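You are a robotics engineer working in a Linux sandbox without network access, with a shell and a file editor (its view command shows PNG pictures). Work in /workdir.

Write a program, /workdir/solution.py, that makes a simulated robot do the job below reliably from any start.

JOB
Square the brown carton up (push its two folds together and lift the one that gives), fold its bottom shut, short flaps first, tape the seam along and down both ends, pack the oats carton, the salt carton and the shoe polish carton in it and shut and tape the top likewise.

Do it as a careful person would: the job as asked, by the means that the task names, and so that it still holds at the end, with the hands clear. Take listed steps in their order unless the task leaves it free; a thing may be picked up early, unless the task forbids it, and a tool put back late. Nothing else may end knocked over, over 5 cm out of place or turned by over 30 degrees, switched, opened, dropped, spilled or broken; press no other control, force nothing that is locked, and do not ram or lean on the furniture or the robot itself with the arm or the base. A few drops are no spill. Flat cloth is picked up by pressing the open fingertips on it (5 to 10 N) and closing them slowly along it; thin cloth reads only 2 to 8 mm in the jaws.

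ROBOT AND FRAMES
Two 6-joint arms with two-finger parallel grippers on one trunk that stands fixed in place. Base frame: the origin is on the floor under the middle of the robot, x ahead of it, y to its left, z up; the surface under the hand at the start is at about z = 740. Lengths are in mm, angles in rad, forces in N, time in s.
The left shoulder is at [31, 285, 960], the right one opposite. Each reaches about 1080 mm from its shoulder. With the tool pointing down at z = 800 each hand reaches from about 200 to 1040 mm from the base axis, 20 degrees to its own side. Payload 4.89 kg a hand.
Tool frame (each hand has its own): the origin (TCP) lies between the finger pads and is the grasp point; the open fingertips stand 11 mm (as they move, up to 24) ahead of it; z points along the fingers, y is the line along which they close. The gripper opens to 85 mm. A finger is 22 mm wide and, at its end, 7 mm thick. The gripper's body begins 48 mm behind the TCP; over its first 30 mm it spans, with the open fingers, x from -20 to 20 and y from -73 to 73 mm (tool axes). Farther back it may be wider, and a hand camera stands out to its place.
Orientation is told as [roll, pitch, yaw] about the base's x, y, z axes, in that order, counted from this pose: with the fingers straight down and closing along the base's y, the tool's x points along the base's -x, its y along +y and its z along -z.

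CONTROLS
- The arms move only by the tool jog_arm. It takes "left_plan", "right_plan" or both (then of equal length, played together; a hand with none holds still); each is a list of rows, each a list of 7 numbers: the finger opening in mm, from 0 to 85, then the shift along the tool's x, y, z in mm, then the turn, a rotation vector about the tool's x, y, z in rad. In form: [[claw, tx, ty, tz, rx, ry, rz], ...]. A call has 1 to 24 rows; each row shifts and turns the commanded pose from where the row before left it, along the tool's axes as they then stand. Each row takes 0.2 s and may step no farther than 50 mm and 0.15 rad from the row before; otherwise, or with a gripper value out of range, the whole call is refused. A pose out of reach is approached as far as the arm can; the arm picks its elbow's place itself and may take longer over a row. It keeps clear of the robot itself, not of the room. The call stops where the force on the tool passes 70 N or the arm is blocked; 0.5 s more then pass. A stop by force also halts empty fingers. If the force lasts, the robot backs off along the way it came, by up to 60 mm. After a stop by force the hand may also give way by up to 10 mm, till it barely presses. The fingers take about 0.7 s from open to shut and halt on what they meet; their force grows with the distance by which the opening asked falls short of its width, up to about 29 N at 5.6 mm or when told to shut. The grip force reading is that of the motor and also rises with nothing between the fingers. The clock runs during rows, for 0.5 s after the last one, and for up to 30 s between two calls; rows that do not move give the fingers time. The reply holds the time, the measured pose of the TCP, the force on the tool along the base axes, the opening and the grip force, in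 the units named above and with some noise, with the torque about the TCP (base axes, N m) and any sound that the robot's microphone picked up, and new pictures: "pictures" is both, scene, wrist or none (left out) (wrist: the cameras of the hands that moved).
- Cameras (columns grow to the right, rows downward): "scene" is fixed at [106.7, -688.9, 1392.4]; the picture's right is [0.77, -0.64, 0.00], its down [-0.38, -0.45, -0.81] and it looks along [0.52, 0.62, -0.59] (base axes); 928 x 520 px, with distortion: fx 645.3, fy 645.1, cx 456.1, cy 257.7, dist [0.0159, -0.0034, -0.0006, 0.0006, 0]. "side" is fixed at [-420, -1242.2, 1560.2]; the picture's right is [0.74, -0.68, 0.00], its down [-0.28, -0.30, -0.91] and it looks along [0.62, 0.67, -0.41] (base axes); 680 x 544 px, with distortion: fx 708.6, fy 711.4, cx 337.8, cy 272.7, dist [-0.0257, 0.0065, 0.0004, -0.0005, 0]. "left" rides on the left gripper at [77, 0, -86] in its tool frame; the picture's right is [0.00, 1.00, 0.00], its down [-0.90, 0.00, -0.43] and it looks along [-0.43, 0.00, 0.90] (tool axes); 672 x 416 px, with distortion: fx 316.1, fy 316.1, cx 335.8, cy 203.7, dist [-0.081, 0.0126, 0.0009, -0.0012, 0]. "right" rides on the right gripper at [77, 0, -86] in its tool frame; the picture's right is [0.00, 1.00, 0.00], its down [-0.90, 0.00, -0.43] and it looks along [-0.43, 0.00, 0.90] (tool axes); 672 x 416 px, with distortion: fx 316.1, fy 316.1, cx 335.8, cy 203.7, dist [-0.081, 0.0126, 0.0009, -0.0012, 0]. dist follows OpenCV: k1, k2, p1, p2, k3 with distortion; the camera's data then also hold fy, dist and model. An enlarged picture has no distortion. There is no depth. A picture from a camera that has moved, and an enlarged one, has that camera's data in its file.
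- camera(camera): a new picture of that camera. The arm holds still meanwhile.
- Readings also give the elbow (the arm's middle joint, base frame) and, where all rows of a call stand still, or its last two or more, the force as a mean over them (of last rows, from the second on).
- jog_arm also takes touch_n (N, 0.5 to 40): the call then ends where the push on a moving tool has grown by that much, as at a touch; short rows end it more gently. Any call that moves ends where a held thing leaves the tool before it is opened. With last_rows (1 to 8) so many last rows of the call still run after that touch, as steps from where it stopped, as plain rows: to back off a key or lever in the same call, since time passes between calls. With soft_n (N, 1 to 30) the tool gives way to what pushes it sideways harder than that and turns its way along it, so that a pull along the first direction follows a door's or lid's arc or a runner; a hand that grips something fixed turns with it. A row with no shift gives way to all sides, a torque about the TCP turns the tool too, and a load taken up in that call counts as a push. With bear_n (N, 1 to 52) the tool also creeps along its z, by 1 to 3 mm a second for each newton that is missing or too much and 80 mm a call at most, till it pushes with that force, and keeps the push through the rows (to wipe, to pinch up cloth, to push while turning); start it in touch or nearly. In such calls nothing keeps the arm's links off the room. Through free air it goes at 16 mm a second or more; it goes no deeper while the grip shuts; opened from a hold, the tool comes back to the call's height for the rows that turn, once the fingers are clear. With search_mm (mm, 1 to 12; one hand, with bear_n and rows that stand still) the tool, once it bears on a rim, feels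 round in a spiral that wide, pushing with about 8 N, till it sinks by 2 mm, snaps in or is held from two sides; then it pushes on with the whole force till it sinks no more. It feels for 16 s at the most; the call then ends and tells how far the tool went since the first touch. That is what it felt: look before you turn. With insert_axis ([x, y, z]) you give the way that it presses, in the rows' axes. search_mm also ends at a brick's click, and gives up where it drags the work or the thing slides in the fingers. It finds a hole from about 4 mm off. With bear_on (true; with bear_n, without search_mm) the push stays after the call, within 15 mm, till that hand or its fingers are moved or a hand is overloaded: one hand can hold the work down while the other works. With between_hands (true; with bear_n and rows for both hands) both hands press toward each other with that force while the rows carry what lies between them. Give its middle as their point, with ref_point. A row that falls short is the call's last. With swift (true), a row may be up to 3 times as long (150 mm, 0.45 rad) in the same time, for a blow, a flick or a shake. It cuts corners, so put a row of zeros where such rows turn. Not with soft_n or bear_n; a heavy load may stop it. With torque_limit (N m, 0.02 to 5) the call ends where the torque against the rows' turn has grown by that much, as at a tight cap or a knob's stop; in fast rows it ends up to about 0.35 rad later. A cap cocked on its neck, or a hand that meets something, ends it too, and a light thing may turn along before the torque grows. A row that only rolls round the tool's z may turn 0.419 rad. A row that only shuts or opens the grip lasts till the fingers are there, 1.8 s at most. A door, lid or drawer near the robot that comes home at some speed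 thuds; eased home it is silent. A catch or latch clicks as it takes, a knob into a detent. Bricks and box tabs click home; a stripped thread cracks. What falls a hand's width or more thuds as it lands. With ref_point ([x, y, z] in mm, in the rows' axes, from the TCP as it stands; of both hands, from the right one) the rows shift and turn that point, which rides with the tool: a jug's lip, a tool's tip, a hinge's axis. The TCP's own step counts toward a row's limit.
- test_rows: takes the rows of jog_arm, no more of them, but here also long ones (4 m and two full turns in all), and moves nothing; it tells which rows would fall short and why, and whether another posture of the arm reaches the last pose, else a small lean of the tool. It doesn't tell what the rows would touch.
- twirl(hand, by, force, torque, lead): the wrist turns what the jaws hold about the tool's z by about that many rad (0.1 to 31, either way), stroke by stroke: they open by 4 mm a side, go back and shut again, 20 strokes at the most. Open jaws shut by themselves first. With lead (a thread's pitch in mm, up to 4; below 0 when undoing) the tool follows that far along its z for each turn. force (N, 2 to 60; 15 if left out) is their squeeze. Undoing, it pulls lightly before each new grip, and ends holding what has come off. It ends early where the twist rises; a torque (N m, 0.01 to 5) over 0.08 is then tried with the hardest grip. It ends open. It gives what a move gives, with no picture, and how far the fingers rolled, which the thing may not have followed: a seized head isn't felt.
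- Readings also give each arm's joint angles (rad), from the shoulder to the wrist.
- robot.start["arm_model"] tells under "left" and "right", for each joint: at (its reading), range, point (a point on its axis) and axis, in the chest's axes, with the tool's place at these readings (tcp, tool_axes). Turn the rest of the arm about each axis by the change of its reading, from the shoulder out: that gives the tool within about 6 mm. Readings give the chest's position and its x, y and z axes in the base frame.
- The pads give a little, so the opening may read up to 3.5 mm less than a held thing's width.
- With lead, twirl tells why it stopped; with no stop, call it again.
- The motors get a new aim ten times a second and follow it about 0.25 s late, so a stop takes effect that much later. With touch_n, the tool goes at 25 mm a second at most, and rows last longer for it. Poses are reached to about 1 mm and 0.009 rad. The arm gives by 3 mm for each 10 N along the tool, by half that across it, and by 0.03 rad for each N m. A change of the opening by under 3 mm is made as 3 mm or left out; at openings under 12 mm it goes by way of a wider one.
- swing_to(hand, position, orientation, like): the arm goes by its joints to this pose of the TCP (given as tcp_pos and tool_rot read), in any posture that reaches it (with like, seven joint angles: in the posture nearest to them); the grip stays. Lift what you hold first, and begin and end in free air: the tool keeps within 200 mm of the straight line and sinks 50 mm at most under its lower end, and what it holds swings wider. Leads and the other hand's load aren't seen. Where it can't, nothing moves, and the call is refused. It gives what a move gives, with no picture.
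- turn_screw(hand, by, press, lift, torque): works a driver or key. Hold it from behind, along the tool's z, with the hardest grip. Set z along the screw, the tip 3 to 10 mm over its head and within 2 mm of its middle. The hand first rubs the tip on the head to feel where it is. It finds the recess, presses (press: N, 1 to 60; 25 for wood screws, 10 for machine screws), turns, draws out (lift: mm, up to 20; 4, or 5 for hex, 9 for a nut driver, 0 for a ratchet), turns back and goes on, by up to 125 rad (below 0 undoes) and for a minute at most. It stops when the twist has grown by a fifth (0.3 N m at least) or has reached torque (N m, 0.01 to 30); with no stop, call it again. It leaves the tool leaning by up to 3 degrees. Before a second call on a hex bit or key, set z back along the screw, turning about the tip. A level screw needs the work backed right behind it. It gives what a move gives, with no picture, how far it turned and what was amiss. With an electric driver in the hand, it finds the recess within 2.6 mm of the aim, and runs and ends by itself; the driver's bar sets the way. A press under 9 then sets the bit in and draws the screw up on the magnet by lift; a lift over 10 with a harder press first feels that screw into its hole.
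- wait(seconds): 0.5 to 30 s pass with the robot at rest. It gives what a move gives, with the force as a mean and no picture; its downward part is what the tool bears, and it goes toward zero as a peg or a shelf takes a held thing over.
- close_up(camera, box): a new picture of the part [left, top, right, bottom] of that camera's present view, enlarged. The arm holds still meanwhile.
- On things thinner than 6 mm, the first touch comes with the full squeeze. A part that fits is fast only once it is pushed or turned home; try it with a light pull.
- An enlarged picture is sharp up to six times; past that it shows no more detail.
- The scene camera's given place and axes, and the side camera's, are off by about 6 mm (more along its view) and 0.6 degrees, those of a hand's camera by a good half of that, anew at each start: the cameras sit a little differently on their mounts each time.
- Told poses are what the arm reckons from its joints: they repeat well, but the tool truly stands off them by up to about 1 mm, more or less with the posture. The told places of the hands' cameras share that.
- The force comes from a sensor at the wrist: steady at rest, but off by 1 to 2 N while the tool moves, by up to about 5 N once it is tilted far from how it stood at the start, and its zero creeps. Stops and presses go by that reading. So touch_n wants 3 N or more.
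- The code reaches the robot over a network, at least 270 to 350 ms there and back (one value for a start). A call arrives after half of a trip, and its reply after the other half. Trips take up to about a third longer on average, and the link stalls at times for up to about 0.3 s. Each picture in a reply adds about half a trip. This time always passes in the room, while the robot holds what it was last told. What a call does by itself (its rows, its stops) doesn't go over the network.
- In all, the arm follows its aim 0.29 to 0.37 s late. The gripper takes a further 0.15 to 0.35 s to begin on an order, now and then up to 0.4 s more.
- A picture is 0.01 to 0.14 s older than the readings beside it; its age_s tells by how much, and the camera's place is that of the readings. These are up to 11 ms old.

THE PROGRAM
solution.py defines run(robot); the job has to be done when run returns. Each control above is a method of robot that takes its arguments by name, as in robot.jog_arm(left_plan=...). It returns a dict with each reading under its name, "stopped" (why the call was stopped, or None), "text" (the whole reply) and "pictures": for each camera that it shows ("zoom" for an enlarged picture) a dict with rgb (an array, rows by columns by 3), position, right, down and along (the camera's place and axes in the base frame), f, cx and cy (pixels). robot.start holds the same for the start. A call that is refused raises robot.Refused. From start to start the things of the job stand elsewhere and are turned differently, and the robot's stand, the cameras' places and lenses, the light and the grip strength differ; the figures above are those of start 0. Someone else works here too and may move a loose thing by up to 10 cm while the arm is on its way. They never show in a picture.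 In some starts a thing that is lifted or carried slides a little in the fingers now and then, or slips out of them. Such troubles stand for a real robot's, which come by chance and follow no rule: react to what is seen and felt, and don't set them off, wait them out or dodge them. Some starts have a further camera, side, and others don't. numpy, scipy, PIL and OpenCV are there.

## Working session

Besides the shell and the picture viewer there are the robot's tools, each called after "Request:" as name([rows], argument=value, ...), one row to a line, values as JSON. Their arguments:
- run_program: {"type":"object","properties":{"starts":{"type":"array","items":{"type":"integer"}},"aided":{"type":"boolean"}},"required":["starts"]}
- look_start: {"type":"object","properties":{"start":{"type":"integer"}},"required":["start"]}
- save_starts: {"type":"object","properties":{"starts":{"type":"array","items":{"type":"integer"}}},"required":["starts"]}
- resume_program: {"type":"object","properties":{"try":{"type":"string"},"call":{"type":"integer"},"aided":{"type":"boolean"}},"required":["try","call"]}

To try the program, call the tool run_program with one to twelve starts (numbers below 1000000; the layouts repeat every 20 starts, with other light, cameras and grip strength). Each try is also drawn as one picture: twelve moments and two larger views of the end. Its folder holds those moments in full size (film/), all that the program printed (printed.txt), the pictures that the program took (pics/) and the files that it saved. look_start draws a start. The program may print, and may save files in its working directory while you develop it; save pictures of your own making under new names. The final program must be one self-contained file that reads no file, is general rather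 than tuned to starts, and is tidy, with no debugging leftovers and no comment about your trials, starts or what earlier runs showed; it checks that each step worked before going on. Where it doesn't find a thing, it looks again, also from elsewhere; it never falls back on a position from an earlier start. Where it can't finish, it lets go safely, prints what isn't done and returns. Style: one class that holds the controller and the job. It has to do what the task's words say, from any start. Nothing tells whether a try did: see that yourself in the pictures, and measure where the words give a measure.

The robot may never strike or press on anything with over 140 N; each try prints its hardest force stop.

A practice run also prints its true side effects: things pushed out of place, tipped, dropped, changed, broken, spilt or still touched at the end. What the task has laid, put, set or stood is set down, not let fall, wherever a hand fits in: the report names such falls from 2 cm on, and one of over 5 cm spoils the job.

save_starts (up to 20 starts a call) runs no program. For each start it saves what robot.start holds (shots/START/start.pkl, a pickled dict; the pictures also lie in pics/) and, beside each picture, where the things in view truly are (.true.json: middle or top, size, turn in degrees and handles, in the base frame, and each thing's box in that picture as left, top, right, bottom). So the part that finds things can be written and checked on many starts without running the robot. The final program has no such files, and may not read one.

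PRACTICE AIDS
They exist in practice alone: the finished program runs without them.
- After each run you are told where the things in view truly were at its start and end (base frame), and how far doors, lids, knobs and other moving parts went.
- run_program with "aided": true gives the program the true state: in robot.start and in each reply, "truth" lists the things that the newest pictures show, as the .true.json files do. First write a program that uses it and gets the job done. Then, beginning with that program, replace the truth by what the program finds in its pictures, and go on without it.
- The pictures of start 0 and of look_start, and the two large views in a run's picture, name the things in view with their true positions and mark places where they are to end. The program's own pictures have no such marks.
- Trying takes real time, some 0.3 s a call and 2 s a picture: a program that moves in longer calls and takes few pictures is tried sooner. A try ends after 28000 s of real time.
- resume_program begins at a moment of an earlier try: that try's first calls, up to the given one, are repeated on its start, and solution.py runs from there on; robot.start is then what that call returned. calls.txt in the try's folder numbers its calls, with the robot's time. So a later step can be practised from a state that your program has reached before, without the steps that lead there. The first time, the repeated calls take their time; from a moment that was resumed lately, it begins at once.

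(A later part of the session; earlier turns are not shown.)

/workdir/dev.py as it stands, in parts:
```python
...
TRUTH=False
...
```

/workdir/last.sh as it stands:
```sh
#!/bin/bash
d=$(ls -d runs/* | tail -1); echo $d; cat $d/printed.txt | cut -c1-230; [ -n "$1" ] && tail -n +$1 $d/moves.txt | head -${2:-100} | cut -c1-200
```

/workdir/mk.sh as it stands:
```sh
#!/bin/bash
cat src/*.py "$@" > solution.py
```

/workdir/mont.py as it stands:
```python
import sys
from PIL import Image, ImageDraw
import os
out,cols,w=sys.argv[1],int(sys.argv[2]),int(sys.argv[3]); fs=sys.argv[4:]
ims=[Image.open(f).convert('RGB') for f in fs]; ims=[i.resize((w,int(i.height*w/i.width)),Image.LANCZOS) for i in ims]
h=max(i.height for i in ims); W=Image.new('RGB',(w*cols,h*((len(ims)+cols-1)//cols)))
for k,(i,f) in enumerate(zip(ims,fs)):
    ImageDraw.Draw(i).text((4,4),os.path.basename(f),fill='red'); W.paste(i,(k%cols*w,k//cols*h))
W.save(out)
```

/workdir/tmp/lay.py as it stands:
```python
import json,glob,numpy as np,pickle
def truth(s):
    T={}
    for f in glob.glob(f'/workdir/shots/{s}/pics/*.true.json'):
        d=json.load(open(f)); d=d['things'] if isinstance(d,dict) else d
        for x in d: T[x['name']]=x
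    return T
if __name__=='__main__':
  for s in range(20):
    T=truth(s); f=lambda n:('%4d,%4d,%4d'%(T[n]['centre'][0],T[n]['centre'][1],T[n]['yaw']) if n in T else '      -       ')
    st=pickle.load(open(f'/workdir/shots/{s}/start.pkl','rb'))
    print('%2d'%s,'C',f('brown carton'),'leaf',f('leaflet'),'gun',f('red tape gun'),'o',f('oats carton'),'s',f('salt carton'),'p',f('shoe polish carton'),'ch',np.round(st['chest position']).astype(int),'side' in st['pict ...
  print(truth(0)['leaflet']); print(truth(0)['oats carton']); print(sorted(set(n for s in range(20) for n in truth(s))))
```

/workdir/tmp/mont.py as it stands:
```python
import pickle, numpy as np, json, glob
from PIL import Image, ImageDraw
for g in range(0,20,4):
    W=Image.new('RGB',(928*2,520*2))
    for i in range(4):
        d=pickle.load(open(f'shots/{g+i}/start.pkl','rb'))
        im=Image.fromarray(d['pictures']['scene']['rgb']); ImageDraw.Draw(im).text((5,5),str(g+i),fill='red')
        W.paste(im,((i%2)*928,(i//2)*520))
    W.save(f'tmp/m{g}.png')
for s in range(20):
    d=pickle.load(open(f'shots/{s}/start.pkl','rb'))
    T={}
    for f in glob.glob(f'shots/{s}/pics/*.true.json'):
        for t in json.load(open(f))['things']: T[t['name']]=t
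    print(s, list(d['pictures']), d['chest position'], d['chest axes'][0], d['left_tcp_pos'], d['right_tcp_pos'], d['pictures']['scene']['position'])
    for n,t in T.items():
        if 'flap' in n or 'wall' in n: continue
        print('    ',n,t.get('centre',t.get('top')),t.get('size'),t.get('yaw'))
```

```bash
cd /workdir && cat src/d_square.py src/e_flaps.py
```

```text
    # ------------------------------------------------------------------ squaring

    def see_flat(self):
        self.flat = self.search("flat carton", self.find_flat, np.r_[self.flat[:2], self.table])

    def squaring_place(self):
        """The nearest place for the flat carton that leaves room for the fingers at both folds."""
        fingers = np.concatenate([patch(19, 48, (side * (HALF_FLAT + 23), 0)) for side in (1, -1)])
        outline = self.border(HALF_FLAT, 137)
        walls = self.border(HALF_FLAT + 30, 55)

        def cost(change):
            place = self.flat + change
            overhang = self.near_edge + 15 - placed(walls, place[0], place[1], 0.0, place[2])[:, 0].min()
            rubbing = max(self.crowding(self.room, outline, self.flat + part * change, 6.0) for part in (0.3, 0.6, 1))
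            return (self.crowding(self.room, fingers, place, 9.0) + rubbing + 3.0 * max(overhang, 0.0)
                    + self.crowding(self.headroom, outline, place, 15.0)
                    + 0.1 * np.hypot(*change[:2]) + 0.3 * abs(change[2]) + 8.0 * change.any())

        shifts = np.arange(-120.0, 121.0, 10.0)
        spins = np.array([0.0, 0.5, 1.0]) * (-90.0 - self.flat[2])
        return self.flat + min((np.array([x, y, spin]) for x in shifts for y in shifts for spin in spins), key=cost)

    def slide_flat(self, goal):
        """Press on the flat carton with both hands and slide it to a place."""
        def pressing(place, height):
            u = heading(place[2])
            return {hand: tip_at(np.r_[place[:2], self.table + height] + side * 150.0 * u, leaning(side * u), 60.0)
                    for hand, side in zip(HANDS, (-1, 1))}

        self.travel(**pressing(self.flat, 25.0))
        sunk = {hand: self.feel_down(hand, 25.0) for hand in HANDS}
        path = [pressing(place, 25.0) for place in np.linspace(self.flat, goal, 6)]
        self.move(**{hand: [shifted(poses[hand], -(sunk[hand] + 1.5) * Z) for poses in path] for hand in HANDS},
                  step=12.0, loaded=True)
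        self.flat = goal

    def feel_down(self, hand, depth):
        """Lower a hand until it touches, and tell how far it sank."""
        start = self.aim[hand]
        if not self.move(**{hand: shifted(start, -depth * Z)}, step=1.5, touch=4.0):
            raise RuntimeError("nothing was felt under the fingers")
        return start[0][2] - self.aim[hand][0][2]

    def lift_fold(self):
        """Push the two folds together, lift the right one and bend the tube past square."""
        u = heading(self.flat[2])
        middle = np.r_[self.flat[:2], self.table]
        sides = dict(zip(HANDS, (-u, u)))
        self.travel(**{hand: tip_at(middle + (HALF_FLAT + 9) * out + 70.0 * Z, leaning(out), 60.0, x=-11)
                       for hand, out in sides.items()})
        if self.move(**{hand: shifted(self.aim[hand], -60.0 * Z) for hand in HANDS}, step=5.0, touch=6.0):
            return False
        sunk = {hand: self.feel_down(hand, 18.0) for hand in HANDS}
        if abs(sunk["left"] - sunk["right"]) > 4.0:
            return False
        self.table += 10.0 - np.mean(list(sunk.values()))
        self.move(**{hand: shifted(self.aim[hand], 2.0 * Z) for hand in HANDS})
        if not self.move(**{hand: shifted(self.aim[hand], -16.0 * out) for hand, out in sides.items()},
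                         step=1.5, touch=5.0):
            return False
        folds = {hand: self.aim[hand][0] + self.aim[hand][1] @ [-11.0, 0.0, tip_reach(60.0)] for hand in HANDS}
        hinge = folds["right"] - SHORT_WALL * u + 1.5 * Z

        def stop(angle):
            lean = np.interp(angle, [55, 95], [0, 35])
            slide = np.interp(angle, [20, 70], [0, 110]) + min(8.0, 48.0 / angle)
            return tip_at(folds["left"] + slide * u + 22.0 * sin(lean) * Z, leaning(-u, lean), 60.0, x=-11)

        def lifter(angle):
            fold = hinge + SHORT_WALL * (cos(angle) * u + sin(angle) * Z)
            push = np.clip(48.0 / angle, 2.0, 8.0) * unit(fold - hinge + LONG_WALL * u)
            slide = np.interp(angle, [20, 70], [0, 110])
            lean = np.interp(angle, [0, 50, 95, 135], [0, 12, 44, 56])
            return tip_at(fold - push + slide * u, leaning(u, -lean), 60.0, x=-11,
                          back=np.interp(angle, [50, 95], [9, 14]))

        self.move(left=shifted(self.aim["left"], 8.0 * u), right=shifted(self.aim["right"], -8.0 * u),
                  step=2.0, loaded=True)
        angles = [3, 4, 5, 6, 8, 10, 13, 16, *range(20, 101, 4)]
        self.move(left=[stop(angle) for angle in angles], right=[lifter(angle) for angle in angles], loaded=True)
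        away = shifted(stop(100), -20.0 * u + 15.0 * Z)
        self.move(left=[away, shifted(away, -150.0 * u + 220.0 * Z)], loaded=True)
        self.move(right=[lifter(angle) for angle in range(104, 129, 4)], loaded=True)
        self.robot.wait(seconds=3.0)
        self.move(right=[lifter(angle) for angle in range(124, 55, -4)], loaded=True)
        self.move(right=shifted(self.aim["right"], 15.0 * u + 60.0 * Z))
        middle = hinge + (110.0 - LONG_WALL / 2 + 20.0) * u
        self.carton = {"stance": "lying", "middle": np.r_[middle[:2], self.table + HALF_WIDTH],
                       "yaw": self.flat[2], "shear": 76.0}
        return True

    def square(self):
        for _ in range(4):
            goal = self.squaring_place()
            if np.any(goal != self.flat):
                self.slide_flat(goal)
                self.see_flat()
            if self.lift_fold():
                self.see_carton()
                if self.carton["shear"] > 60.0:
                    return
            self.survey()
        raise RuntimeError("the carton did not open")

    # ------------------------------------------------------------------ turning the carton

    def work_place(self):
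        """Where the carton is shut: in easy reach, wholly on the table and clear of other things."""
        turning = np.concatenate([patch(124, 140), patch(175, 55)])
        standing = patch(165, 90)
        wrist = patch(15, 20, (290, -15))

        def cost(place):
            return (self.crowding(self.room, turning, (*place, -90.0), 10.0)
                    + self.crowding(self.room, standing, (*place, SEAM_YAW), 15.0)
                    + self.crowding(self.headroom, wrist, (*place, SEAM_YAW), 8.0)
                    + 0.5 * max(self.near_edge + 160.0 - place[0], 0.0)
                    + 5.0 * max(self.near_edge + 125.0 - place[0], 0.0)
                    + 2.0 * max(np.linalg.norm(place - self.shoulder["left"][:2]) - 850.0, 0.0)
                    + 0.3 * abs(place[0] - 600.0) + 0.1 * abs(place[1] + 180.0))

        return np.array(min(((x, y) for x in np.arange(480.0, 741.0, 10.0) for y in np.arange(-360.0, 1.0, 10.0)),
                            key=cost))

    def flanking(self, stations, **options):
        """Move both open hands along the end walls; stations are (middle, yaw, roll, distance out)."""
        paths = {hand: [tip_at(middle + side * out * heading(yaw),
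                               turn(heading(yaw), roll) @ leaning(side * heading(yaw), 30.0), 85.0, x=-11)
                        for middle, yaw, roll, out in stations] for hand, side in zip(HANDS, (-1, 1))}
        if options.pop("fly", False):
            return self.travel(**{hand: path[0] for hand, path in paths.items()})
        return self.move(**paths, **options)

    def handle(self, moves):
        """Take the carton between both hands once for each move: a new yaw, and a stance or None."""
        place = self.work_place()
        heights = {"lying": HALF_WIDTH, "bottom up": HALF_HEIGHT + FLAP, "upright": SHUT}
        self.flanking([(self.carton["middle"] + 70.0 * Z, self.carton["yaw"], 0.0, 160.0)], fly=True)
        for yaw, stance in moves:
            middle, was = self.carton["middle"], self.carton["yaw"]
            roll, tumble = (55.0, 90.0) if stance else (0.0, 0.0)
            stance = stance or self.carton["stance"]
            self.flanking([(middle + 30.0 * Z, was, roll, 155.0), (middle, was, roll, 145.0)])
            free = self.force("right") - self.force("left")
            self.flanking([(middle, was, roll, 119.0)], step=3.0, loaded=True)
            if (self.force("right") - self.force("left") - free) @ heading(was) < 10.0:
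                raise RuntimeError("the carton is not between the hands")
            before, after = heights[self.carton["stance"]], heights[stance]
            lifted = np.r_[place, middle[2] + 10.0]
            path = [(middle + 10.0 * Z + part * (lifted - middle - 10.0 * Z), was + part * (yaw - was), roll, 119.0)
                    for part in np.linspace(0, 1, 9)]
            path += [(np.r_[place, self.table + 10.0 + before * cos(angle) + after * sin(angle)],
                      yaw, roll - angle, 119.0) for angle in np.arange(6.0, tumble + 1, 6.0)]
            self.flanking(path, step=20.0, loaded=True)
            middle = np.r_[place, self.table + after]
            self.flanking([(middle, yaw, roll - tumble, 119.0), (middle, yaw, roll - tumble, 135.0)],
                          step=3.0, loaded=True)
            self.flanking([(middle, yaw, roll - tumble, 145.0), (middle + 30.0 * Z, yaw, roll - tumble, 155.0)])
            self.carton = {"stance": stance, "middle": middle, "yaw": yaw, "shear": 90.0}
        self.see_carton()

    def stand_bottom_up(self):
        self.handle([(-90.0, "bottom up"), (SEAM_YAW, None)])

    def stand_upright(self):
        self.handle([(-90.0, None), (-90.0, "lying"), (-90.0, "upright"), (SEAM_YAW, None)])

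    # ------------------------------------------------------------------ flaps

    def carton_axes(self):
        u = heading(self.carton["yaw"])
        return self.carton["middle"], u, np.cross(Z, u)

    def on_flap(self, out, hinge, angle, radius, aside=0.0):
        """A point on the outer face of the upper flap on one side, and the face's normal."""
        normal = sin(angle) * Z + cos(angle) * out
        along = cos(angle) * Z - sin(angle) * out
        return (self.carton["middle"] + hinge[0] * out + hinge[1] * Z + radius * along + 2.0 * normal + aside, normal)

    def pushing_flap(self, out, hinge, angle, radius, lean, aside=0.0):
        """Shut fingers with the edge of their tips that leads against a flap's face."""
        point, normal = self.on_flap(out, hinge, angle, radius, aside)
        axes = leaning(out, lean)
        return tip_at(point + 11.0 * abs(axes[:, 0] @ normal) * normal, axes, 0.0)

    def crease_short_flaps(self):
        """Bend both short flaps over at once, so that their pushes cancel."""
        _, u, _ = self.carton_axes()
        sides = dict(zip(HANDS, (-u, u)))

        def bending(angle, out):
            point, _ = self.on_flap(out, SHORT_HINGE, angle, 62.0 if angle <= 90 else 40.0)
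            return tip_at(point, leaning(out), 0.0, x=-11 if angle <= 90 else 11)

        self.travel(**{hand: shifted(bending(0, out), 28.0 * out) for hand, out in sides.items()})
        angles = [*range(0, 91, 6), 96, 101]
        self.move(**{hand: [bending(angle, out) for angle in angles] for hand, out in sides.items()},
                  step=8.0, loaded=True)
        self.move(**{hand: [bending(angle, out) for angle in (90, 75, 60, 45, 35)] for hand, out in sides.items()},
                  step=12.0)
        self.see_carton((55.0, 55.0, 0.0, 0.0), (15.0, 15.0, 6.0, 6.0))

    def fold_long_flap(self, hand, out, start, aside):
        """Press a long flap down by its edge, which does not slide the light carton, and hold it."""
        def edge(angle):
            return tip_at(self.on_flap(out, LONG_HINGE, angle, FLAP, aside)[0], leaning(out, 25.0), 0.0)

        self.travel(**{hand: shifted(edge(start), 14.0 * Z)}, clear=self.carton["middle"][2] - self.table + 200.0)
        path = [edge(angle) for angle in np.arange(start, 66.0, 5.0)]
        path += [self.pushing_flap(out, LONG_HINGE, angle, 75.0, 25.0, aside) for angle in (70, 80, 90)]
        if self.move(**{hand: path}, step=6.0, touch=18.0, loaded=True):
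            raise RuntimeError("a long flap is jammed")

    def release_long_flap(self, hand, out, aside):
        path = [self.pushing_flap(out, LONG_HINGE, angle, 75.0, 25.0, aside) for angle in (70, 50, 35)]
        self.move(**{hand: path + [shifted(path[-1], 70.0 * Z + 40.0 * out + 3.0 * aside)]}, step=25.0)

    def fold_flaps(self):
        """Fold the short flaps in and the long ones over them; these then keep the short ones down."""
        self.crease_short_flaps()
        _, u, v = self.carton_axes()
        far_long, near_long = self.carton["flaps"][2:]

        def pusher(angle, radius):
            return self.pushing_flap(-u, SHORT_HINGE, angle, radius, 40.0)

        def holder(angle, radius):
            point, _ = self.on_flap(u, SHORT_HINGE, angle, radius, -45.0 * v)
            return tip_at(point - 42.5 * u, leaning(-v), 85.0)

        self.travel(left=shifted(pusher(45, 45.0), 25.0 * Z), right=shifted(holder(45, 62.0), 25.0 * Z))
        self.move(left=pusher(52, 45.0), right=holder(52, 62.0), step=10.0)
        jammed = self.move(left=[pusher(angle, 42.0) for angle in (70, 80, 93)], step=8.0, touch=18.0, loaded=True)
        if jammed or self.move(right=[holder(68, 66.0), holder(80, 75.0), holder(92, 79.5)],
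                               step=8.0, touch=18.0, loaded=True):
            raise RuntimeError("a short flap is jammed")
        self.move(left=shifted(self.aim["left"], -40.0 * u + 80.0 * Z))
        self.fold_long_flap("left", v, far_long, -50.0 * u)
        self.move(right=shifted(self.aim["right"], 130.0 * Z - 60.0 * v))
        self.release_long_flap("left", v, -50.0 * u)
        self.fold_long_flap("right", -v, near_long, 0.0 * u)
        self.release_long_flap("right", -v, 0.0 * u)
        self.see_carton((80.0, 80.0, 46.0, 46.0), (8.0, 8.0, 12.0, 12.0))
        if min(self.carton["flaps"][2:]) < 30.0:
            raise RuntimeError("a long flap stands open")
```

```bash
cd /workdir && cat src/f_tape.py src/g_pack.py
```

```text
    # ------------------------------------------------------------------ taping

    def gun_pose(self, point, axes, at):
        """The right hand's pose that gives the held gun these axes, with one point of it at a place."""
        origin, held = self.gun_in_hand
        tool = axes @ held.T
        return at - tool @ (origin + held @ point), tool

    def gun_on_table(self, height=0.0):
        return self.gun_pose(np.zeros(3), turn(Z, self.gun[2]), np.r_[self.gun[:2], self.table + GUN_LYING + height])

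    def find_held_gun(self, views):
        """The gun's origin and axes in the tool's, for it may have slid or swung between the fingers."""
        position, tool = self.pose("right")

        def holding(values):
            axes = GUN_HELD @ turn(Y, values[3]) @ turn(Z, values[4])
            return GUN_HELD @ values[:3] - axes @ GUN_GRIP, axes

        def model(values):
            origin, axes = holding(values)
            return position + (origin + gun_faces() @ axes.T) @ tool.T

        values, met = self.fit(views, model, np.zeros(5), [8.0, 1.0, 5.0, 8.0, 1.0],
                               (RED, PINK), (TABLE, CARD, AMBER, OTHER, WHITE), (30, 18, 10, 5, 3))
        return holding(values) if met > 0.4 else None

    def fetch_gun(self):
        """Take the gun by its handle, from behind, so that it does not droop."""
        for _ in range(4):
            self.gun_in_hand = -GUN_HELD @ GUN_GRIP, GUN_HELD
            middle = placed(GUN_ROLL / 1.6, *self.gun[:2], self.table + GUN_LYING, self.gun[2])
            self.gun = self.search("tape gun", self.find_gun, middle, ("right",), out=200.0, over=340.0)
            self.travel(right=(*self.gun_on_table(90.0), 60.0))
            seen = self.find_gun([self.view("right")])
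            if seen is None or np.linalg.norm(seen[:2] - self.gun[:2]) > 12.0:
                continue
            self.move(right=self.gun_on_table(35.0))
            if not self.move(right=self.gun_on_table(), step=4.0, touch=6.0) and 17.0 < self.grip("right", 0.0) < 27.0:
                self.held["right"] = "gun"
                self.move(right=self.gun_on_table(60.0), step=10.0, loaded=True)
                return
            self.grip("right", 60.0)
            self.move(right=self.gun_on_table(90.0))
        raise RuntimeError("the tape gun could not be taken")

    def swing_gun(self, goal):
        """Carry the gun to a pose of the hand, high and well to the right of the carton."""
        aside = np.array([self.carton["middle"][0] - 40.0, min(self.carton["middle"][1] - 360.0, -520.0),
                          self.table + 430.0])
        path = self.flight("right", (aside, goal[1]), aside[2])[:-1]
        self.move(right=path + [(np.r_[goal[0][:2], max(goal[0][2], aside[2])], goal[1]), goal], step=30.0)

    def put_gun_back(self):
        self.swing_gun(self.gun_on_table(40.0))
        self.move(right=self.gun_on_table(10.0), step=10.0)
        self.move(right=self.gun_on_table(-6.0), step=1.5, touch=4.0)
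        self.held["right"] = None
        self.grip("right", 60.0)
        self.move(right=shifted(self.aim["right"], 90.0 * Z), step=15.0)

    def roller_at(self, along, height, tilt):
        """The roller over the seam line, by the carton's top; the tilt leans the handle to the near end."""
        middle, u, v = self.carton_axes()
        nose = sin(tilt) * u - cos(tilt) * Z
        axes = np.column_stack([nose, np.cross(-v, nose), -v])
        return self.gun_pose(GUN_ROLLER, axes, middle + along * u + (SHUT + height) * Z)

    def press(self, hand, pose, direction, free, wanted, give):
        """Press on the carton with the wanted force; gives the depth for pose(depth) that does it."""
        depth = 0.0
        for _ in range(8):
            self.move(**{hand: pose(depth)}, step=3.0, loaded=True)
            lack = wanted + (self.force(hand) - free) @ direction
            if abs(lack) < 0.3 * wanted:
                return depth
            depth += give * lack
        raise RuntimeError("the carton is not where it was seen")

    def lay_tape(self):
        """Tape up the far end, along the seam and down the near end, while the left hand holds the carton."""
        middle, u, v = self.carton_axes()
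        wall = HALF_LENGTH + 12.5

        def on_flaps(height):
            return tip_at(middle - 75.0 * u + (SHUT + height) * Z, leaning(-u, 25.0), 85.0, x=11)

        def on_top(height):
            return tip_at(middle - 20.0 * u + 70.0 * v + (SHUT + height) * Z,
                          leaning(turn(Z, 30.0) @ v, 25.0), 0.0, x=11)

        self.travel(left=on_flaps(70.0))
        free = self.force("left")
        self.move(left=on_flaps(0.0), step=5.0, loaded=True)
        self.press("left", lambda depth: on_flaps(-4.0 - depth), -Z, free, 12.0, 0.4)
        self.move(right=[self.roller_at(wall + 30.0, 40.0, -5.0), self.roller_at(wall + 12.0, -55.0, -5.0)], step=20.0)
        free = self.force("right")
        far = wall - self.press("right", lambda depth: self.roller_at(wall - depth, -55.0, -5.0), -u, free, 4.5, 1.6)
        self.move(right=[self.roller_at(far + along, height, -5.0)
                         for along, height in ((0, -2), (0, 6), (-2, 12), (-6, 16), (-13, 15))], step=4.0, loaded=True)
        top = 14.0 - self.press("right", lambda depth: self.roller_at(108.0, 14.0 - depth, -5.0), -Z, free, 7.0, 0.35)
        self.move(right=self.roller_at(40.0, top, -5.0), step=5.0, loaded=True)
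        self.move(left=[on_flaps(30.0), shifted(on_top(40.0), -50.0 * u + 20.0 * v), on_top(12.0)], step=25.0)
        free = self.force("left")
        self.press("left", lambda depth: on_top(-2.0 - depth), -Z, free, 12.0, 0.3)
        self.move(right=self.roller_at(-112.0, top, -5.0), step=6.0, loaded=True)
        self.move(right=[self.roller_at(along, top + height, tilt) for along, height, tilt in (
            (-120, 3, -5), (-130, 2, 15), (-140, -7, 40), (-144, -22, 60), (-146, -30, 60))], step=6.0, loaded=True)
        free = self.force("right")
        near = self.press("right", lambda depth: self.roller_at(depth - wall, -18.0, 60.0), u, free, 4.5, 0.7) - wall
        self.move(right=self.roller_at(near, -55.0, 60.0), step=4.0, loaded=True)
        self.move(right=self.roller_at(near - 2.0, -55.0, 32.0), step=4.0, loaded=True)
        self.move(right=self.roller_at(near - 50.0, -45.0, 32.0), step=8.0)
        self.move(left=shifted(on_top(100.0), 150.0 * Y))
        self.move(right=self.roller_at(near - 50.0, 60.0, 20.0), step=20.0)

    def tape(self):
        self.fetch_gun()
        self.swing_gun(self.roller_at(190.0, 100.0, -5.0))
        self.gun_in_hand = self.find_held_gun([self.view("right")]) or self.gun_in_hand
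        self.see_carton(self.carton["flaps"], (8.0,) * 4, ("left",))
        self.lay_tape()
        self.put_gun_back()
        self.see_carton((90.0,) * 4, (3.0, 3.0, 10.0, 10.0))

    # ------------------------------------------------------------------ packing

    def take_good(self, name, beyond):
        """Grip a good across its width, a little beyond its middle as seen from the hand's camera."""
        length, width, height = GOODS[name][0]
        for _ in range(4):
            place = self.goods[name]
            place = self.goods[name] = self.search(
                name + " carton", lambda views: self.find_good(views, name, place),
                np.r_[place[:2], self.table + height], ("left",), out=110.0, over=330.0)
            yaw = min(place[2] + np.array([0.0, 180.0]), key=lambda yaw: (
                self.crowding(self.headroom, patch(20, 25, (80, 0)), (*place[:2], yaw), 10.0)
                + 0.1 * abs(wrap(yaw - 160.0))))

            def grasp(place, rise):
                side = heading(wrap(place[2], yaw, 180.0))
                return np.r_[place[:2], self.table + 27.0 + rise] - beyond * side, leaning(side), width + 19.0

            self.travel(left=grasp(place, 120.0))
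            seen = self.find_good([self.view("left")], name, place)
            if seen is None or np.linalg.norm(seen[:2] - place[:2]) > 12.0:
                self.goods[name] = place if seen is None else seen
                continue
            self.move(left=grasp(seen, height))
            if not self.move(left=grasp(seen, 0.0), step=4.0, touch=6.0):
                if abs(self.grip("left", width - 8.0) - width + 1.5) < 4.0:
                    self.held["left"] = name
                    return
            self.grip("left", width + 19.0)
            self.move(left=shifted(self.aim["left"], 100.0 * Z))
        raise RuntimeError(f"the {name} carton could not be taken")

    def pack_good(self, name, along, rest):
        """Set a good down across the carton, on something so high over its floor."""
        self.see_carton()
        middle, u, v = self.carton_axes()
        self.take_good(name, 14.0)
        spot = np.r_[middle[:2], self.table + FLOOR + rest + 27.0] + along * u - 19.0 * v
        axes = turn(v, -np.clip(self.stretch("left", (spot, leaning(v)))[0] - 790.0, 0.0, 40.0) / 4) @ leaning(v)
        above = self.within_reach("left", (spot + (205.0 - rest) * Z, axes))
        self.travel(left=above, clear=245.0)
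        if self.move(left=(spot + 14.0 * Z, axes), step=5.0, touch=6.0):
            raise RuntimeError(f"the {name} carton does not go in")
        self.feel_down("left", 22.0)
        self.held["left"] = None
        self.grip("left", GOODS[name][0][1] + 12.0)
        self.move(left=[shifted(self.aim["left"], 30.0 * Z), above], step=20.0)

    def pack(self):
        self.pack_good("oats", -38.0, 0.0)
        self.pack_good("salt", 32.0, 0.0)
        self.pack_good("shoe polish", -38.0, GOODS["oats"][0][2])
```

```bash
cd /workdir && cat > t.py <<'E'
RESUME=None; TRUTH=True
STEPS=['survey','square','stand_bottom_up','fold_flaps']
E
./mk.sh dev.py t.py; ls runs | tail -5; ls runs/028_start1
```

```text
026_start3
026_start4
026_start6
027_start1
028_start1
calls.txt
film
film.png
moves.txt
pics
printed.txt
shots.pkl
solution.py
state33.pkl
state47.pkl
```

Request:
run_program(starts=[12], aided=true)

```text
start 12: the program ran to its end; ended at 170 s after 63 calls; force stops 0; side effects: none; picture: runs/029_start12/film.png
truly, at the start (base frame, mm): brown carton middle [595.0, -130.0, 742.0], turned -90.0 degrees; oats carton middle [731.0, 108.0, 760.0], turned -9.0 degrees; brown carton inside top [550.0, -130.0, 828.0], turned -90.0 degrees; salt carton middle [596.0, 176.0, 758.0], turned 69.0 degrees; shoe polish carton middle [440.0, 84.0, 755.0], turned -153.0 degrees; brown carton right top flap middle [685.0, -335.0, 745.0], turned to -0.0 degrees (shut 90.0, open 0.0); brown carton back top flap middle [689.0, -300.0, 752.0], turned to 0.0 degrees (shut 90.0, open 0.0); brown carton right wall middle [595.0, -335.0, 745.0], turned to 2.0 degrees (shut 90.0, open 0.0); brown carton back wall middle [595.0, -300.0, 752.0], turned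 to 178.0 degrees (shut 90.0, open 0.0); red tape gun middle [619.0, -571.0, 769.0], turned 10.0 degrees; brown carton right bottom flap middle [505.0, -335.0, 745.0], turned to -0.0 degrees (shut 90.0, open 0.0); brown carton back bottom flap middle [501.0, -300.0, 752.0], turned to 0.0 degrees (shut 90.0, open 0.0); eight tile middle [590.0, 410.0, 777.0], turned -90.0 degrees; seven tile middle [660.0, 410.0, 777.0], turned -90.0 degrees; brown carton front top flap middle [689.0, -130.0, 742.0], turned to 0.0 degrees (shut 90.0, open 0.0); three tile middle [590.0, 460.0, 777.0], turned -90.0 degrees
truly, at the end (base frame, mm): brown carton middle [537.0, -240.0, 876.0], turned -45.0 degrees; oats carton middle [731.0, 108.0, 760.0], turned -9.0 degrees; brown carton inside top [599.0, -179.0, 921.0], turned -45.0 degrees; salt carton middle [596.0, 176.0, 758.0], turned 69.0 degrees; shoe polish carton middle [440.0, 84.0, 755.0], turned -153.0 degrees; brown carton front bottom flap middle [558.0, -219.0, 959.0], turned to 42.5 degrees (shut 90.0, open 0.0); brown carton left bottom flap middle [543.0, -123.0, 926.0], turned to 86.8 degrees (shut 90.0, open 0.0); brown carton back bottom flap middle [640.0, -138.0, 959.0], turned to 41.5 degrees (shut 90.0, open 0.0); brown carton left wall middle [513.0, -92.0, 876.0], turned to 89.8 degrees (shut 90.0, open 0.0); brown carton right bottom flap middle [655.0, -234.0, 926.0], turned to 86.7 degrees (shut 90.0, open 0.0); brown carton back wall middle [661.0, -118.0, 876.0], turned to 90.2 degrees (shut 90.0, open 0.0); brown carton right wall middle [685.0, -265.0, 876.0], turned to 89.8 degrees (shut 90.0, open 0.0)
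truly, parts that move: brown carton right top flap turns from 90 (shut) to 0 (open) degrees: -0 at the start, -0 to -0 on the way, -0 at the end; brown carton back top flap turns from 90 (shut) to 0 (open) degrees: 0 at the start, -0.2 to 0.6 on the way, 0 at the end; brown carton right wall turns from 90 (shut) to 0 (open) degrees: 2 at the start, 2 to 129.4 on the way, 89.8 at the end; brown carton back wall turns from 90 (shut) to 0 (open) degrees: 178 at the start, 50.6 to 178 on the way, 90.2 at the end; brown carton right bottom flap turns from 90 (shut) to 0 (open) degrees: -0 at the start, -0 to 97.4 on the way, 86.7 at the end; brown carton back bottom flap turns from 90 (shut) to 0 (open) degrees: 0 at the start, 0 to 87.6 on the way, 41.5 at the end; brown carton front top flap turns from 90 (shut) to 0 (open) degrees: 0 at the start, 0 to 1.5 on the way, 1.5 at the end; brown carton left bottom flap turns from 90 (shut) to 0 (open) degrees: 0 at the start, 0 to 97.5 on the way, 86.8 at the end
survey done at call 9
  see 26 lying [ 595.1 -261.8  828.6] y-89.4 sh75 [ 0.4 -2.2  2.4 -3.3] met 0.83 | c[ 595.5 -259.5  826.5] y-90.0 t0 bw=104 lw=76 rw=76 
square done at call 26
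  see 40 bottom up [ 600.1 -179.   876.9] y-45.2 sh90 [ 0.6  0.4  0.7 -0.4] met 0.93 | c[ 600.5 -178.5  876. ] y-45.0 t90 bw=90 lw=90 rw=90 
stand_bottom_up done at call 40
  see 46 bottom up [ 600.2 -178.5  876.9] y-44.9 sh89 [49.7 52.6  0.6 -0.3] met 0.91 | c[ 600. -178.  876.] y-45.0 t90 bw=91 lb=50 lw=89 rb=50 rw=89 
  see 63 bottom up [ 598.9 -179.2  876.9] y-45.4 sh90 [77.4 80.2 42.7 44.5] met 0.91 | c[ 599.  -178.5  876. ] y-45.0 t90 bb=42 bw=90 fb=42 lb=87 lw=90 rb=87 rw=90 
fold_flaps done at call 63
```

View /workdir/runs/029_start12/film.png

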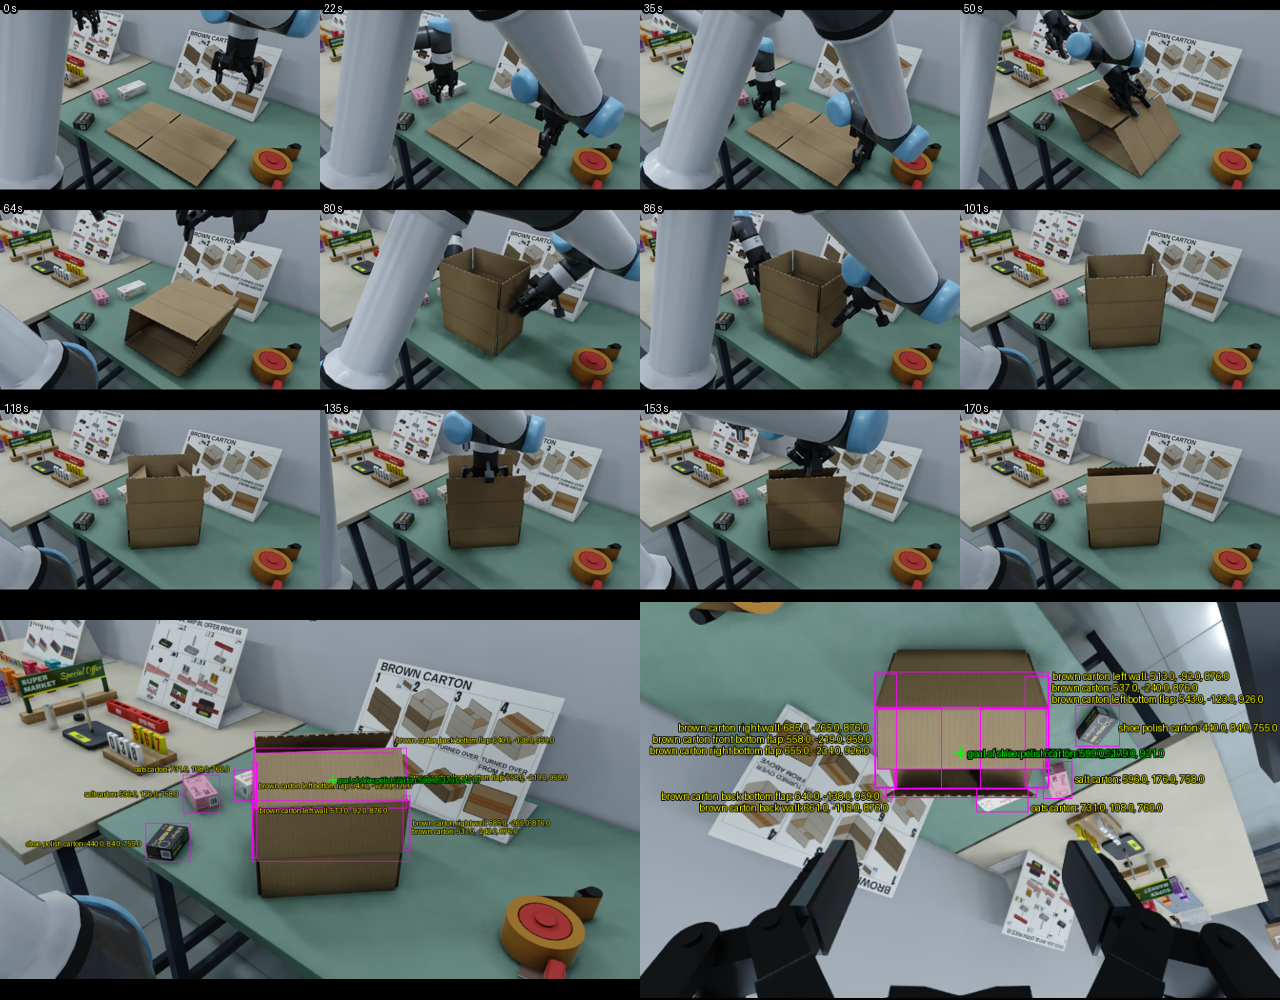

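```bash
cd /workdir && ./last.sh 46 20 | tail -20
```

```text
  see 63 bottom up [ 598.9 -179.2  876.9] y-45.4 sh90 [77.4 80.2 42.7 44.5] met 0.91 | c[ 599.  -178.5  876. ] y-45.0 t90 bb=42 bw=90 fb=42 lb=87 lw=90 rb=87 rw=90 
fold_flaps done at call 63
46 cam view<look c[ 600. -178.  876.] y-45.0 t90 bw=91 lb=50 lw=89 rb=50 rw=89 
47 jog travel<fold_flaps | l[ 526 -102 1000] F[-0.7 -0.3 -1.5] g0 | r[ 594 -237 1003] F[0.8 0.4 0.4] g85 c[ 600. -178.  876.] y-45.0 t90 bw=91 lb=50 lw=89 rb=50 rw=89 
48 jog fold_flaps<<module> | l[ 527 -106  971] F[-0.8 -0.6  0.1] g0 | r[ 591 -233  973] F[ 0.7 -0.2  1.2] g85 c[ 600. -178.  876.] y-45.0 t90 bw=91 lb=53 lw=89 rb=50 rw=89 
49 jog fold_flaps<<module> | l[ 532 -111  950] F[-3.3  1.1  3.8] g0 c[ 600.5 -179.   876. ] y-45.0 t90 bw=92 lb=92 lw=88 rb=51 rw=88 
50 jog fold_flaps<<module> | r[ 568 -209  933] F[ 1.  -0.2  3.2] g85 c[ 600.5 -179.   876. ] y-45.0 t90 bw=92 lb=92 lw=88 rb=92 rw=88 
51 jog fold_flaps<<module> | l[ 504  -83 1027] F[-0.5 -0.5 -2. ] g0 c[ 600.5 -179.   876. ] y-45.0 t90 bw=92 lb=92 lw=88 rb=92 rw=88 
52 jog travel<fold_long_flap | l[ 634  -75 1049] F[ 2.1 -0.6  1.3] g0 c[ 600.5 -179.   876. ] y-45.0 t90 bw=92 lb=92 lw=88 rb=92 rw=88 
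53 jog fold_long_flap<fold_flaps | l[ 585 -123 1005] F[ 1.2 -0.8  6.8] g0 c[ 599.5 -180.   876. ] y-45.0 t90 bb=51 bw=92 lb=92 lw=88 rb=92 rw=88 
54 jog fold_long_flap<fold_flaps | l[ 580 -128  958] F[ 2.5 -3.4  5.7] g0 c[ 599.5 -180.   876. ] y-45.0 t90 bb=87 bw=92 lb=92 lw=88 rb=92 rw=88 
55 jog fold_flaps<<module> | r[ 526 -253 1062] F[ 0.9  0.4 -0.1] g85 c[ 597.5 -182.   876. ] y-45.0 t90 bb=88 bw=92 lb=90 lw=88 rb=90 rw=88 
56 jog release_long_flap<fold_flaps | l[ 530   33 1085] F[ 2.8 -0.9  0.3] g0 c[ 598.5 -181.   876. ] y-45.0 t90 bb=44 bw=92 lb=85 lw=88 rb=88 rw=88 
57 jog travel<fold_long_flap | r[ 531 -249 1048] F[ 1.   0.  -1.6] g0 c[ 598.5 -181.   876. ] y-45.0 t90 bb=44 bw=92 lb=85 lw=88 rb=88 rw=88 
58 jog fold_long_flap<fold_flaps | r[ 579 -200 1006] F[ 1.6 -0.9  5.2] g0 c[ 600.  -177.5  876. ] y-45.0 t90 bb=42 bw=90 fb=50 lb=87 lw=90 rb=87 rw=90 
59 jog fold_long_flap<fold_flaps | r[ 584 -194  958] F[ 0.7 -0.6  3.3] g0 c[ 599.5 -178.5  876. ] y-45.0 t90 bb=42 bw=90 fb=88 lb=90 lw=90 rb=90 rw=90 
60 jog release_long_flap<fold_flaps | r[ 529 -249 1085] F[ 0.6  0.7 -2.3] g0 c[ 599.  -178.5  876. ] y-45.0 t90 bb=42 bw=90 fb=42 lb=87 lw=90 rb=87 rw=90 
61 jog travel<look | l[ 442  -20 1241] F[-0.1  0.1 -1.3] g85 | r[ 442 -336 1240] F[ 1.4  0.2 -1.2] g85 c[ 599.  -178.5  876. ] y-45.0 t90 bb=42 bw=90 fb=42 lb=87 lw=90 rb=87 rw=90 
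62 cam view<look c[ 599.  -178.5  876. ] y-45.0 t90 bb=42 bw=90 fb=42 lb=87 lw=90 rb=87 rw=90 
63 cam view<look c[ 599.  -178.5  876. ] y-45.0 t90 bb=42 bw=90 fb=42 lb=87 lw=90 rb=87 rw=90 
```

```bash
cd /workdir && cat > t.py <<'E'
RESUME='/workdir/runs/029_start12/state63.pkl'; TRUTH=True
STEPS=['tape']
E
./mk.sh dev.py t.py
```

```text
(no output)
```

Request:
resume_program(try="029_start12", call=63, aided=true)

```text
start 12: the program ran to its end; ended at 247 s after 23 calls; force stops 0; side effects: none; picture: runs/030_start12/film.png
truly, at the start (base frame, mm): brown carton middle [595.0, -130.0, 742.0], turned -90.0 degrees; oats carton middle [731.0, 108.0, 760.0], turned -9.0 degrees; brown carton inside top [550.0, -130.0, 828.0], turned -90.0 degrees; salt carton middle [596.0, 176.0, 758.0], turned 69.0 degrees; shoe polish carton middle [440.0, 84.0, 755.0], turned -153.0 degrees; brown carton right top flap middle [685.0, -335.0, 745.0], turned to -0.0 degrees (shut 90.0, open 0.0); brown carton back top flap middle [689.0, -300.0, 752.0], turned to 0.0 degrees (shut 90.0, open 0.0); brown carton right wall middle [595.0, -335.0, 745.0], turned to 2.0 degrees (shut 90.0, open 0.0); brown carton back wall middle [595.0, -300.0, 752.0], turned to 178.0 degrees (shut 90.0, open 0.0); red tape gun middle [619.0, -571.0, 769.0], turned 10.0 degrees; brown carton right bottom flap middle [505.0, -335.0, 745.0], turned to -0.0 degrees (shut 90.0, open 0.0); brown carton back bottom flap middle [501.0, -300.0, 752.0], turned to 0.0 degrees (shut 90.0, open 0.0); eight tile middle [590.0, 410.0, 777.0], turned -90.0 degrees; seven tile middle [660.0, 410.0, 777.0], turned -90.0 degrees; brown carton front top flap middle [689.0,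 -130.0, 742.0], turned to 0.0 degrees (shut 90.0, open 0.0); three tile middle [590.0, 460.0, 777.0], turned -90.0 degrees
truly, at the end (base frame, mm): brown carton middle [537.0, -240.0, 876.0], turned -45.0 degrees; oats carton middle [731.0, 108.0, 760.0], turned -9.0 degrees; brown carton inside top [599.0, -179.0, 921.0], turned -45.0 degrees; salt carton middle [596.0, 176.0, 758.0], turned 69.0 degrees; shoe polish carton middle [440.0, 84.0, 755.0], turned -153.0 degrees; red tape gun middle [619.0, -571.0, 769.0], turned 10.0 degrees; top basket middle [615.0, -820.0, 767.0], turned -2.0 degrees; brown carton left bottom flap middle [543.0, -123.0, 926.0], turned to 86.8 degrees (shut 90.0, open 0.0); brown carton right top flap middle [685.0, -265.0, 787.0], turned to -0.0 degrees (shut 90.0, open 0.0); brown carton back bottom flap middle [640.0, -138.0, 959.0], turned to 41.5 degrees (shut 90.0, open 0.0); brown carton front bottom flap middle [558.0, -219.0, 959.0], turned to 42.5 degrees (shut 90.0, open 0.0); brown carton front top flap middle [538.0, -239.0, 783.0], turned to 1.5 degrees (shut 90.0, open 0.0); brown carton left wall middle [513.0, -92.0, 876.0], turned to 89.8 degrees (shut 90.0, open 0.0); brown carton right bottom flap middle [655.0, -234.0, 926.0], turned to 86.7 degrees (shut 90.0, open 0.0); brown carton back wall middle [661.0, -118.0, 876.0], turned to 90.2 degrees (shut 90.0, open 0.0)
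truly, parts that move: brown carton right top flap turns from 90 (shut) to 0 (open) degrees: -0 at the start, -0 to -0 on the way, -0 at the end; brown carton back top flap turns from 90 (shut) to 0 (open) degrees: 0 at the start, -0.2 to 0.6 on the way, 0 at the end; brown carton right wall turns from 90 (shut) to 0 (open) degrees: 2 at the start, 2 to 129.4 on the way, 89.8 at the end; brown carton back wall turns from 90 (shut) to 0 (open) degrees: 178 at the start, 50.6 to 178 on the way, 90.2 at the end; brown carton right bottom flap turns from 90 (shut) to 0 (open) degrees: -0 at the start, -0 to 97.4 on the way, 86.7 at the end; brown carton back bottom flap turns from 90 (shut) to 0 (open) degrees: 0 at the start, 0 to 87.6 on the way, 41.5 at the end; brown carton front top flap turns from 90 (shut) to 0 (open) degrees: 0 at the start, 0 to 1.5 on the way, 1.5 at the end; brown carton left bottom flap turns from 90 (shut) to 0 (open) degrees: 0 at the start, 0 to 97.5 on the way, 86.8 at the end
FAILED 86 the tape gun could not be taken ['tape', 'fetch_gun']
```

```bash
cd /workdir && ./last.sh 1 8 | cut -c1-150; ls runs/030_start12/pics | head -30
```

```text
runs/030_start12
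FAILED 86 the tape gun could not be taken ['tape', 'fetch_gun']
64 jog travel<look | r[ 533 -642 1049] F[ 0.1  0.3 -0.3] g85 c[ 599.  -178.5  876. ] y-45.0 t90 bb=42 bw=90 fb=42 lb=87 lw=90 rb=87 rw=90 
65 cam view<look c[ 599.  -178.5  876. ] y-45.0 t90 bb=42 bw=90 fb=42 lb=87 lw=90 rb=87 rw=90 
66 jog travel<fetch_gun | r[ 564 -606 1070] F[ 1.1  0.  -2.2] g60 c[ 599.  -178.5  876. ] y-45.0 t90 bb=42 bw=90 fb=42 lb=87 lw=90 rb=87 rw=90 
67 jog travel<fetch_gun | r[ 570 -598  862] F[ 1.4  0.3 -1.4] g60 c[ 599.  -178.5  876. ] y-45.0 t90 bb=42 bw=90 fb=42 lb=87 lw=90 rb=87 rw=90 
68 cam view<fetch_gun c[ 599.  -178.5  876. ] y-45.0 t90 bb=42 bw=90 fb=42 lb=87 lw=90 rb=87 rw=90 
69 jog travel<look | r[ 546 -631 1070] F[ 0.6  0.5 -1.3] g85 c[ 599.  -178.5  876. ] y-45.0 t90 bb=42 bw=90 fb=42 lb=87 lw=90 rb=87 rw=90 
70 jog travel<look | r[ 535 -648 1047] F[ 0.5  0.1 -0.9] g85 c[ 599.  -178.5  876. ] y-45.0 t90 bb=42 bw=90 fb=42 lb=87 lw=90 rb=87 rw=90 
71 cam view<look c[ 599.  -178.5  876. ] y-45.0 t90 bb=42 bw=90 fb=42 lb=87 lw=90 rb=87 rw=90 
084_right.json
084_right.png
087_right.json
087_right.png
091_right.json
091_right.png
095_right.json
095_right.png
099_right.json
099_right.png
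102_right.json
102_right.png
106_right.json
106_right.png
110_right.json
110_right.png
114_right.json
114_right.png
```

```bash
cd /workdir && cat tmp/vt.py | head -60; python mont.py tmp/m.png 2 640 runs/030_start12/pics/084_right.png runs/030_start12/pics/087_right.png runs/030_start12/pics/091_right.png runs/030_start12/pics/095_right.png
```

```text
import sys,pickle,time,glob; sys.path[:0]=['/workdir','/workdir/tmp']
import numpy as np, cv2
exec(''.join(open(f).read() for f in sorted(glob.glob('/workdir/src/*.py'))))
from lay import truth
np.set_printoptions(precision=1,suppress=True,linewidth=200)
PAL=np.uint8([[60,0,60],[128,128,128],[0,150,0],[150,90,30],[255,0,0],[255,200,0],[255,120,220],[255,255,255],[0,0,0]])
class Fake:
    def __init__(s,st): s.start=st
def load(f):
    D=pickle.load(open(f,'rb')); p=CartonPacker(Fake(D[0][2])); V=[]
    for h,pic,rd,tr in D: p.reading=rd; v=p.read_picture(h,pic); v['rgb']=pic['rgb']; v['truth']=tr; V.append(v)
    return p,V
def draw(p,v,faces,base='kinds'):
    im=(PAL[v['kinds']] if base=='kinds' else v['rgb']).copy()
    for F in faces:
        for f in F: cv2.polylines(im,[np.int32(p.project(v,f)*8)],True,(0,255,255),1,cv2.LINE_AA,3)
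    return im
def save(ims,cols,name='/workdir/tmp/m.png'):
    while len(ims)%cols: ims.append(ims[0]*0)
    cv2.imwrite(name,np.vstack([np.hstack(ims[i:i+cols]) for i in range(0,len(ims),cols)])[...,::-1])
def report(p,V,T):
    o=''
    t=T['brown carton']; f=p.find_flat(V); o+='flat %s '%(f if f is None else f-np.r_[np.array(t['centre'][:2])+85*heading(t['yaw'])[:2],t['yaw']])
    for n in GOODS:
        t=T[n+' carton']; g=p.find_good(V,n); o+='%s %s '%(n[:4],g if g is None else np.r_[g[:2]-t['centre'][:2],wrap(g[2]-t['yaw'],0,180)])
    g=p.find_gun(V); t=T.get('red tape gun'); o+='gun %s'%(g-np.r_[t['handles'][0][:2],t['yaw']] if t and g is not None else g)
    return o
if __name__=='__main__':
  for s in (1,3,4,6):
    p,V=load(f'/workdir/runs/026_start{s}/survey.pkl'); T=truth(s); t0=time.time()
    print(s,report(p,V,T)); f=p.find_flat(V,True); print('  mounts',p.mount['left']*[1,1,1,10,10,10],p.mount['right']*[1,1,1,10,10,10]); print(' ',report(p,V,T),'%.1fs'%(time.time()-t0))
    if s==4:
        g=p.find_gun(V); F=[placed(flat_faces(),f[0],f[1],740,f[2]),placed(gun_faces(),g[0],g[1],769,g[2])]
        save([draw(p,v,F) for v in V],3)
```

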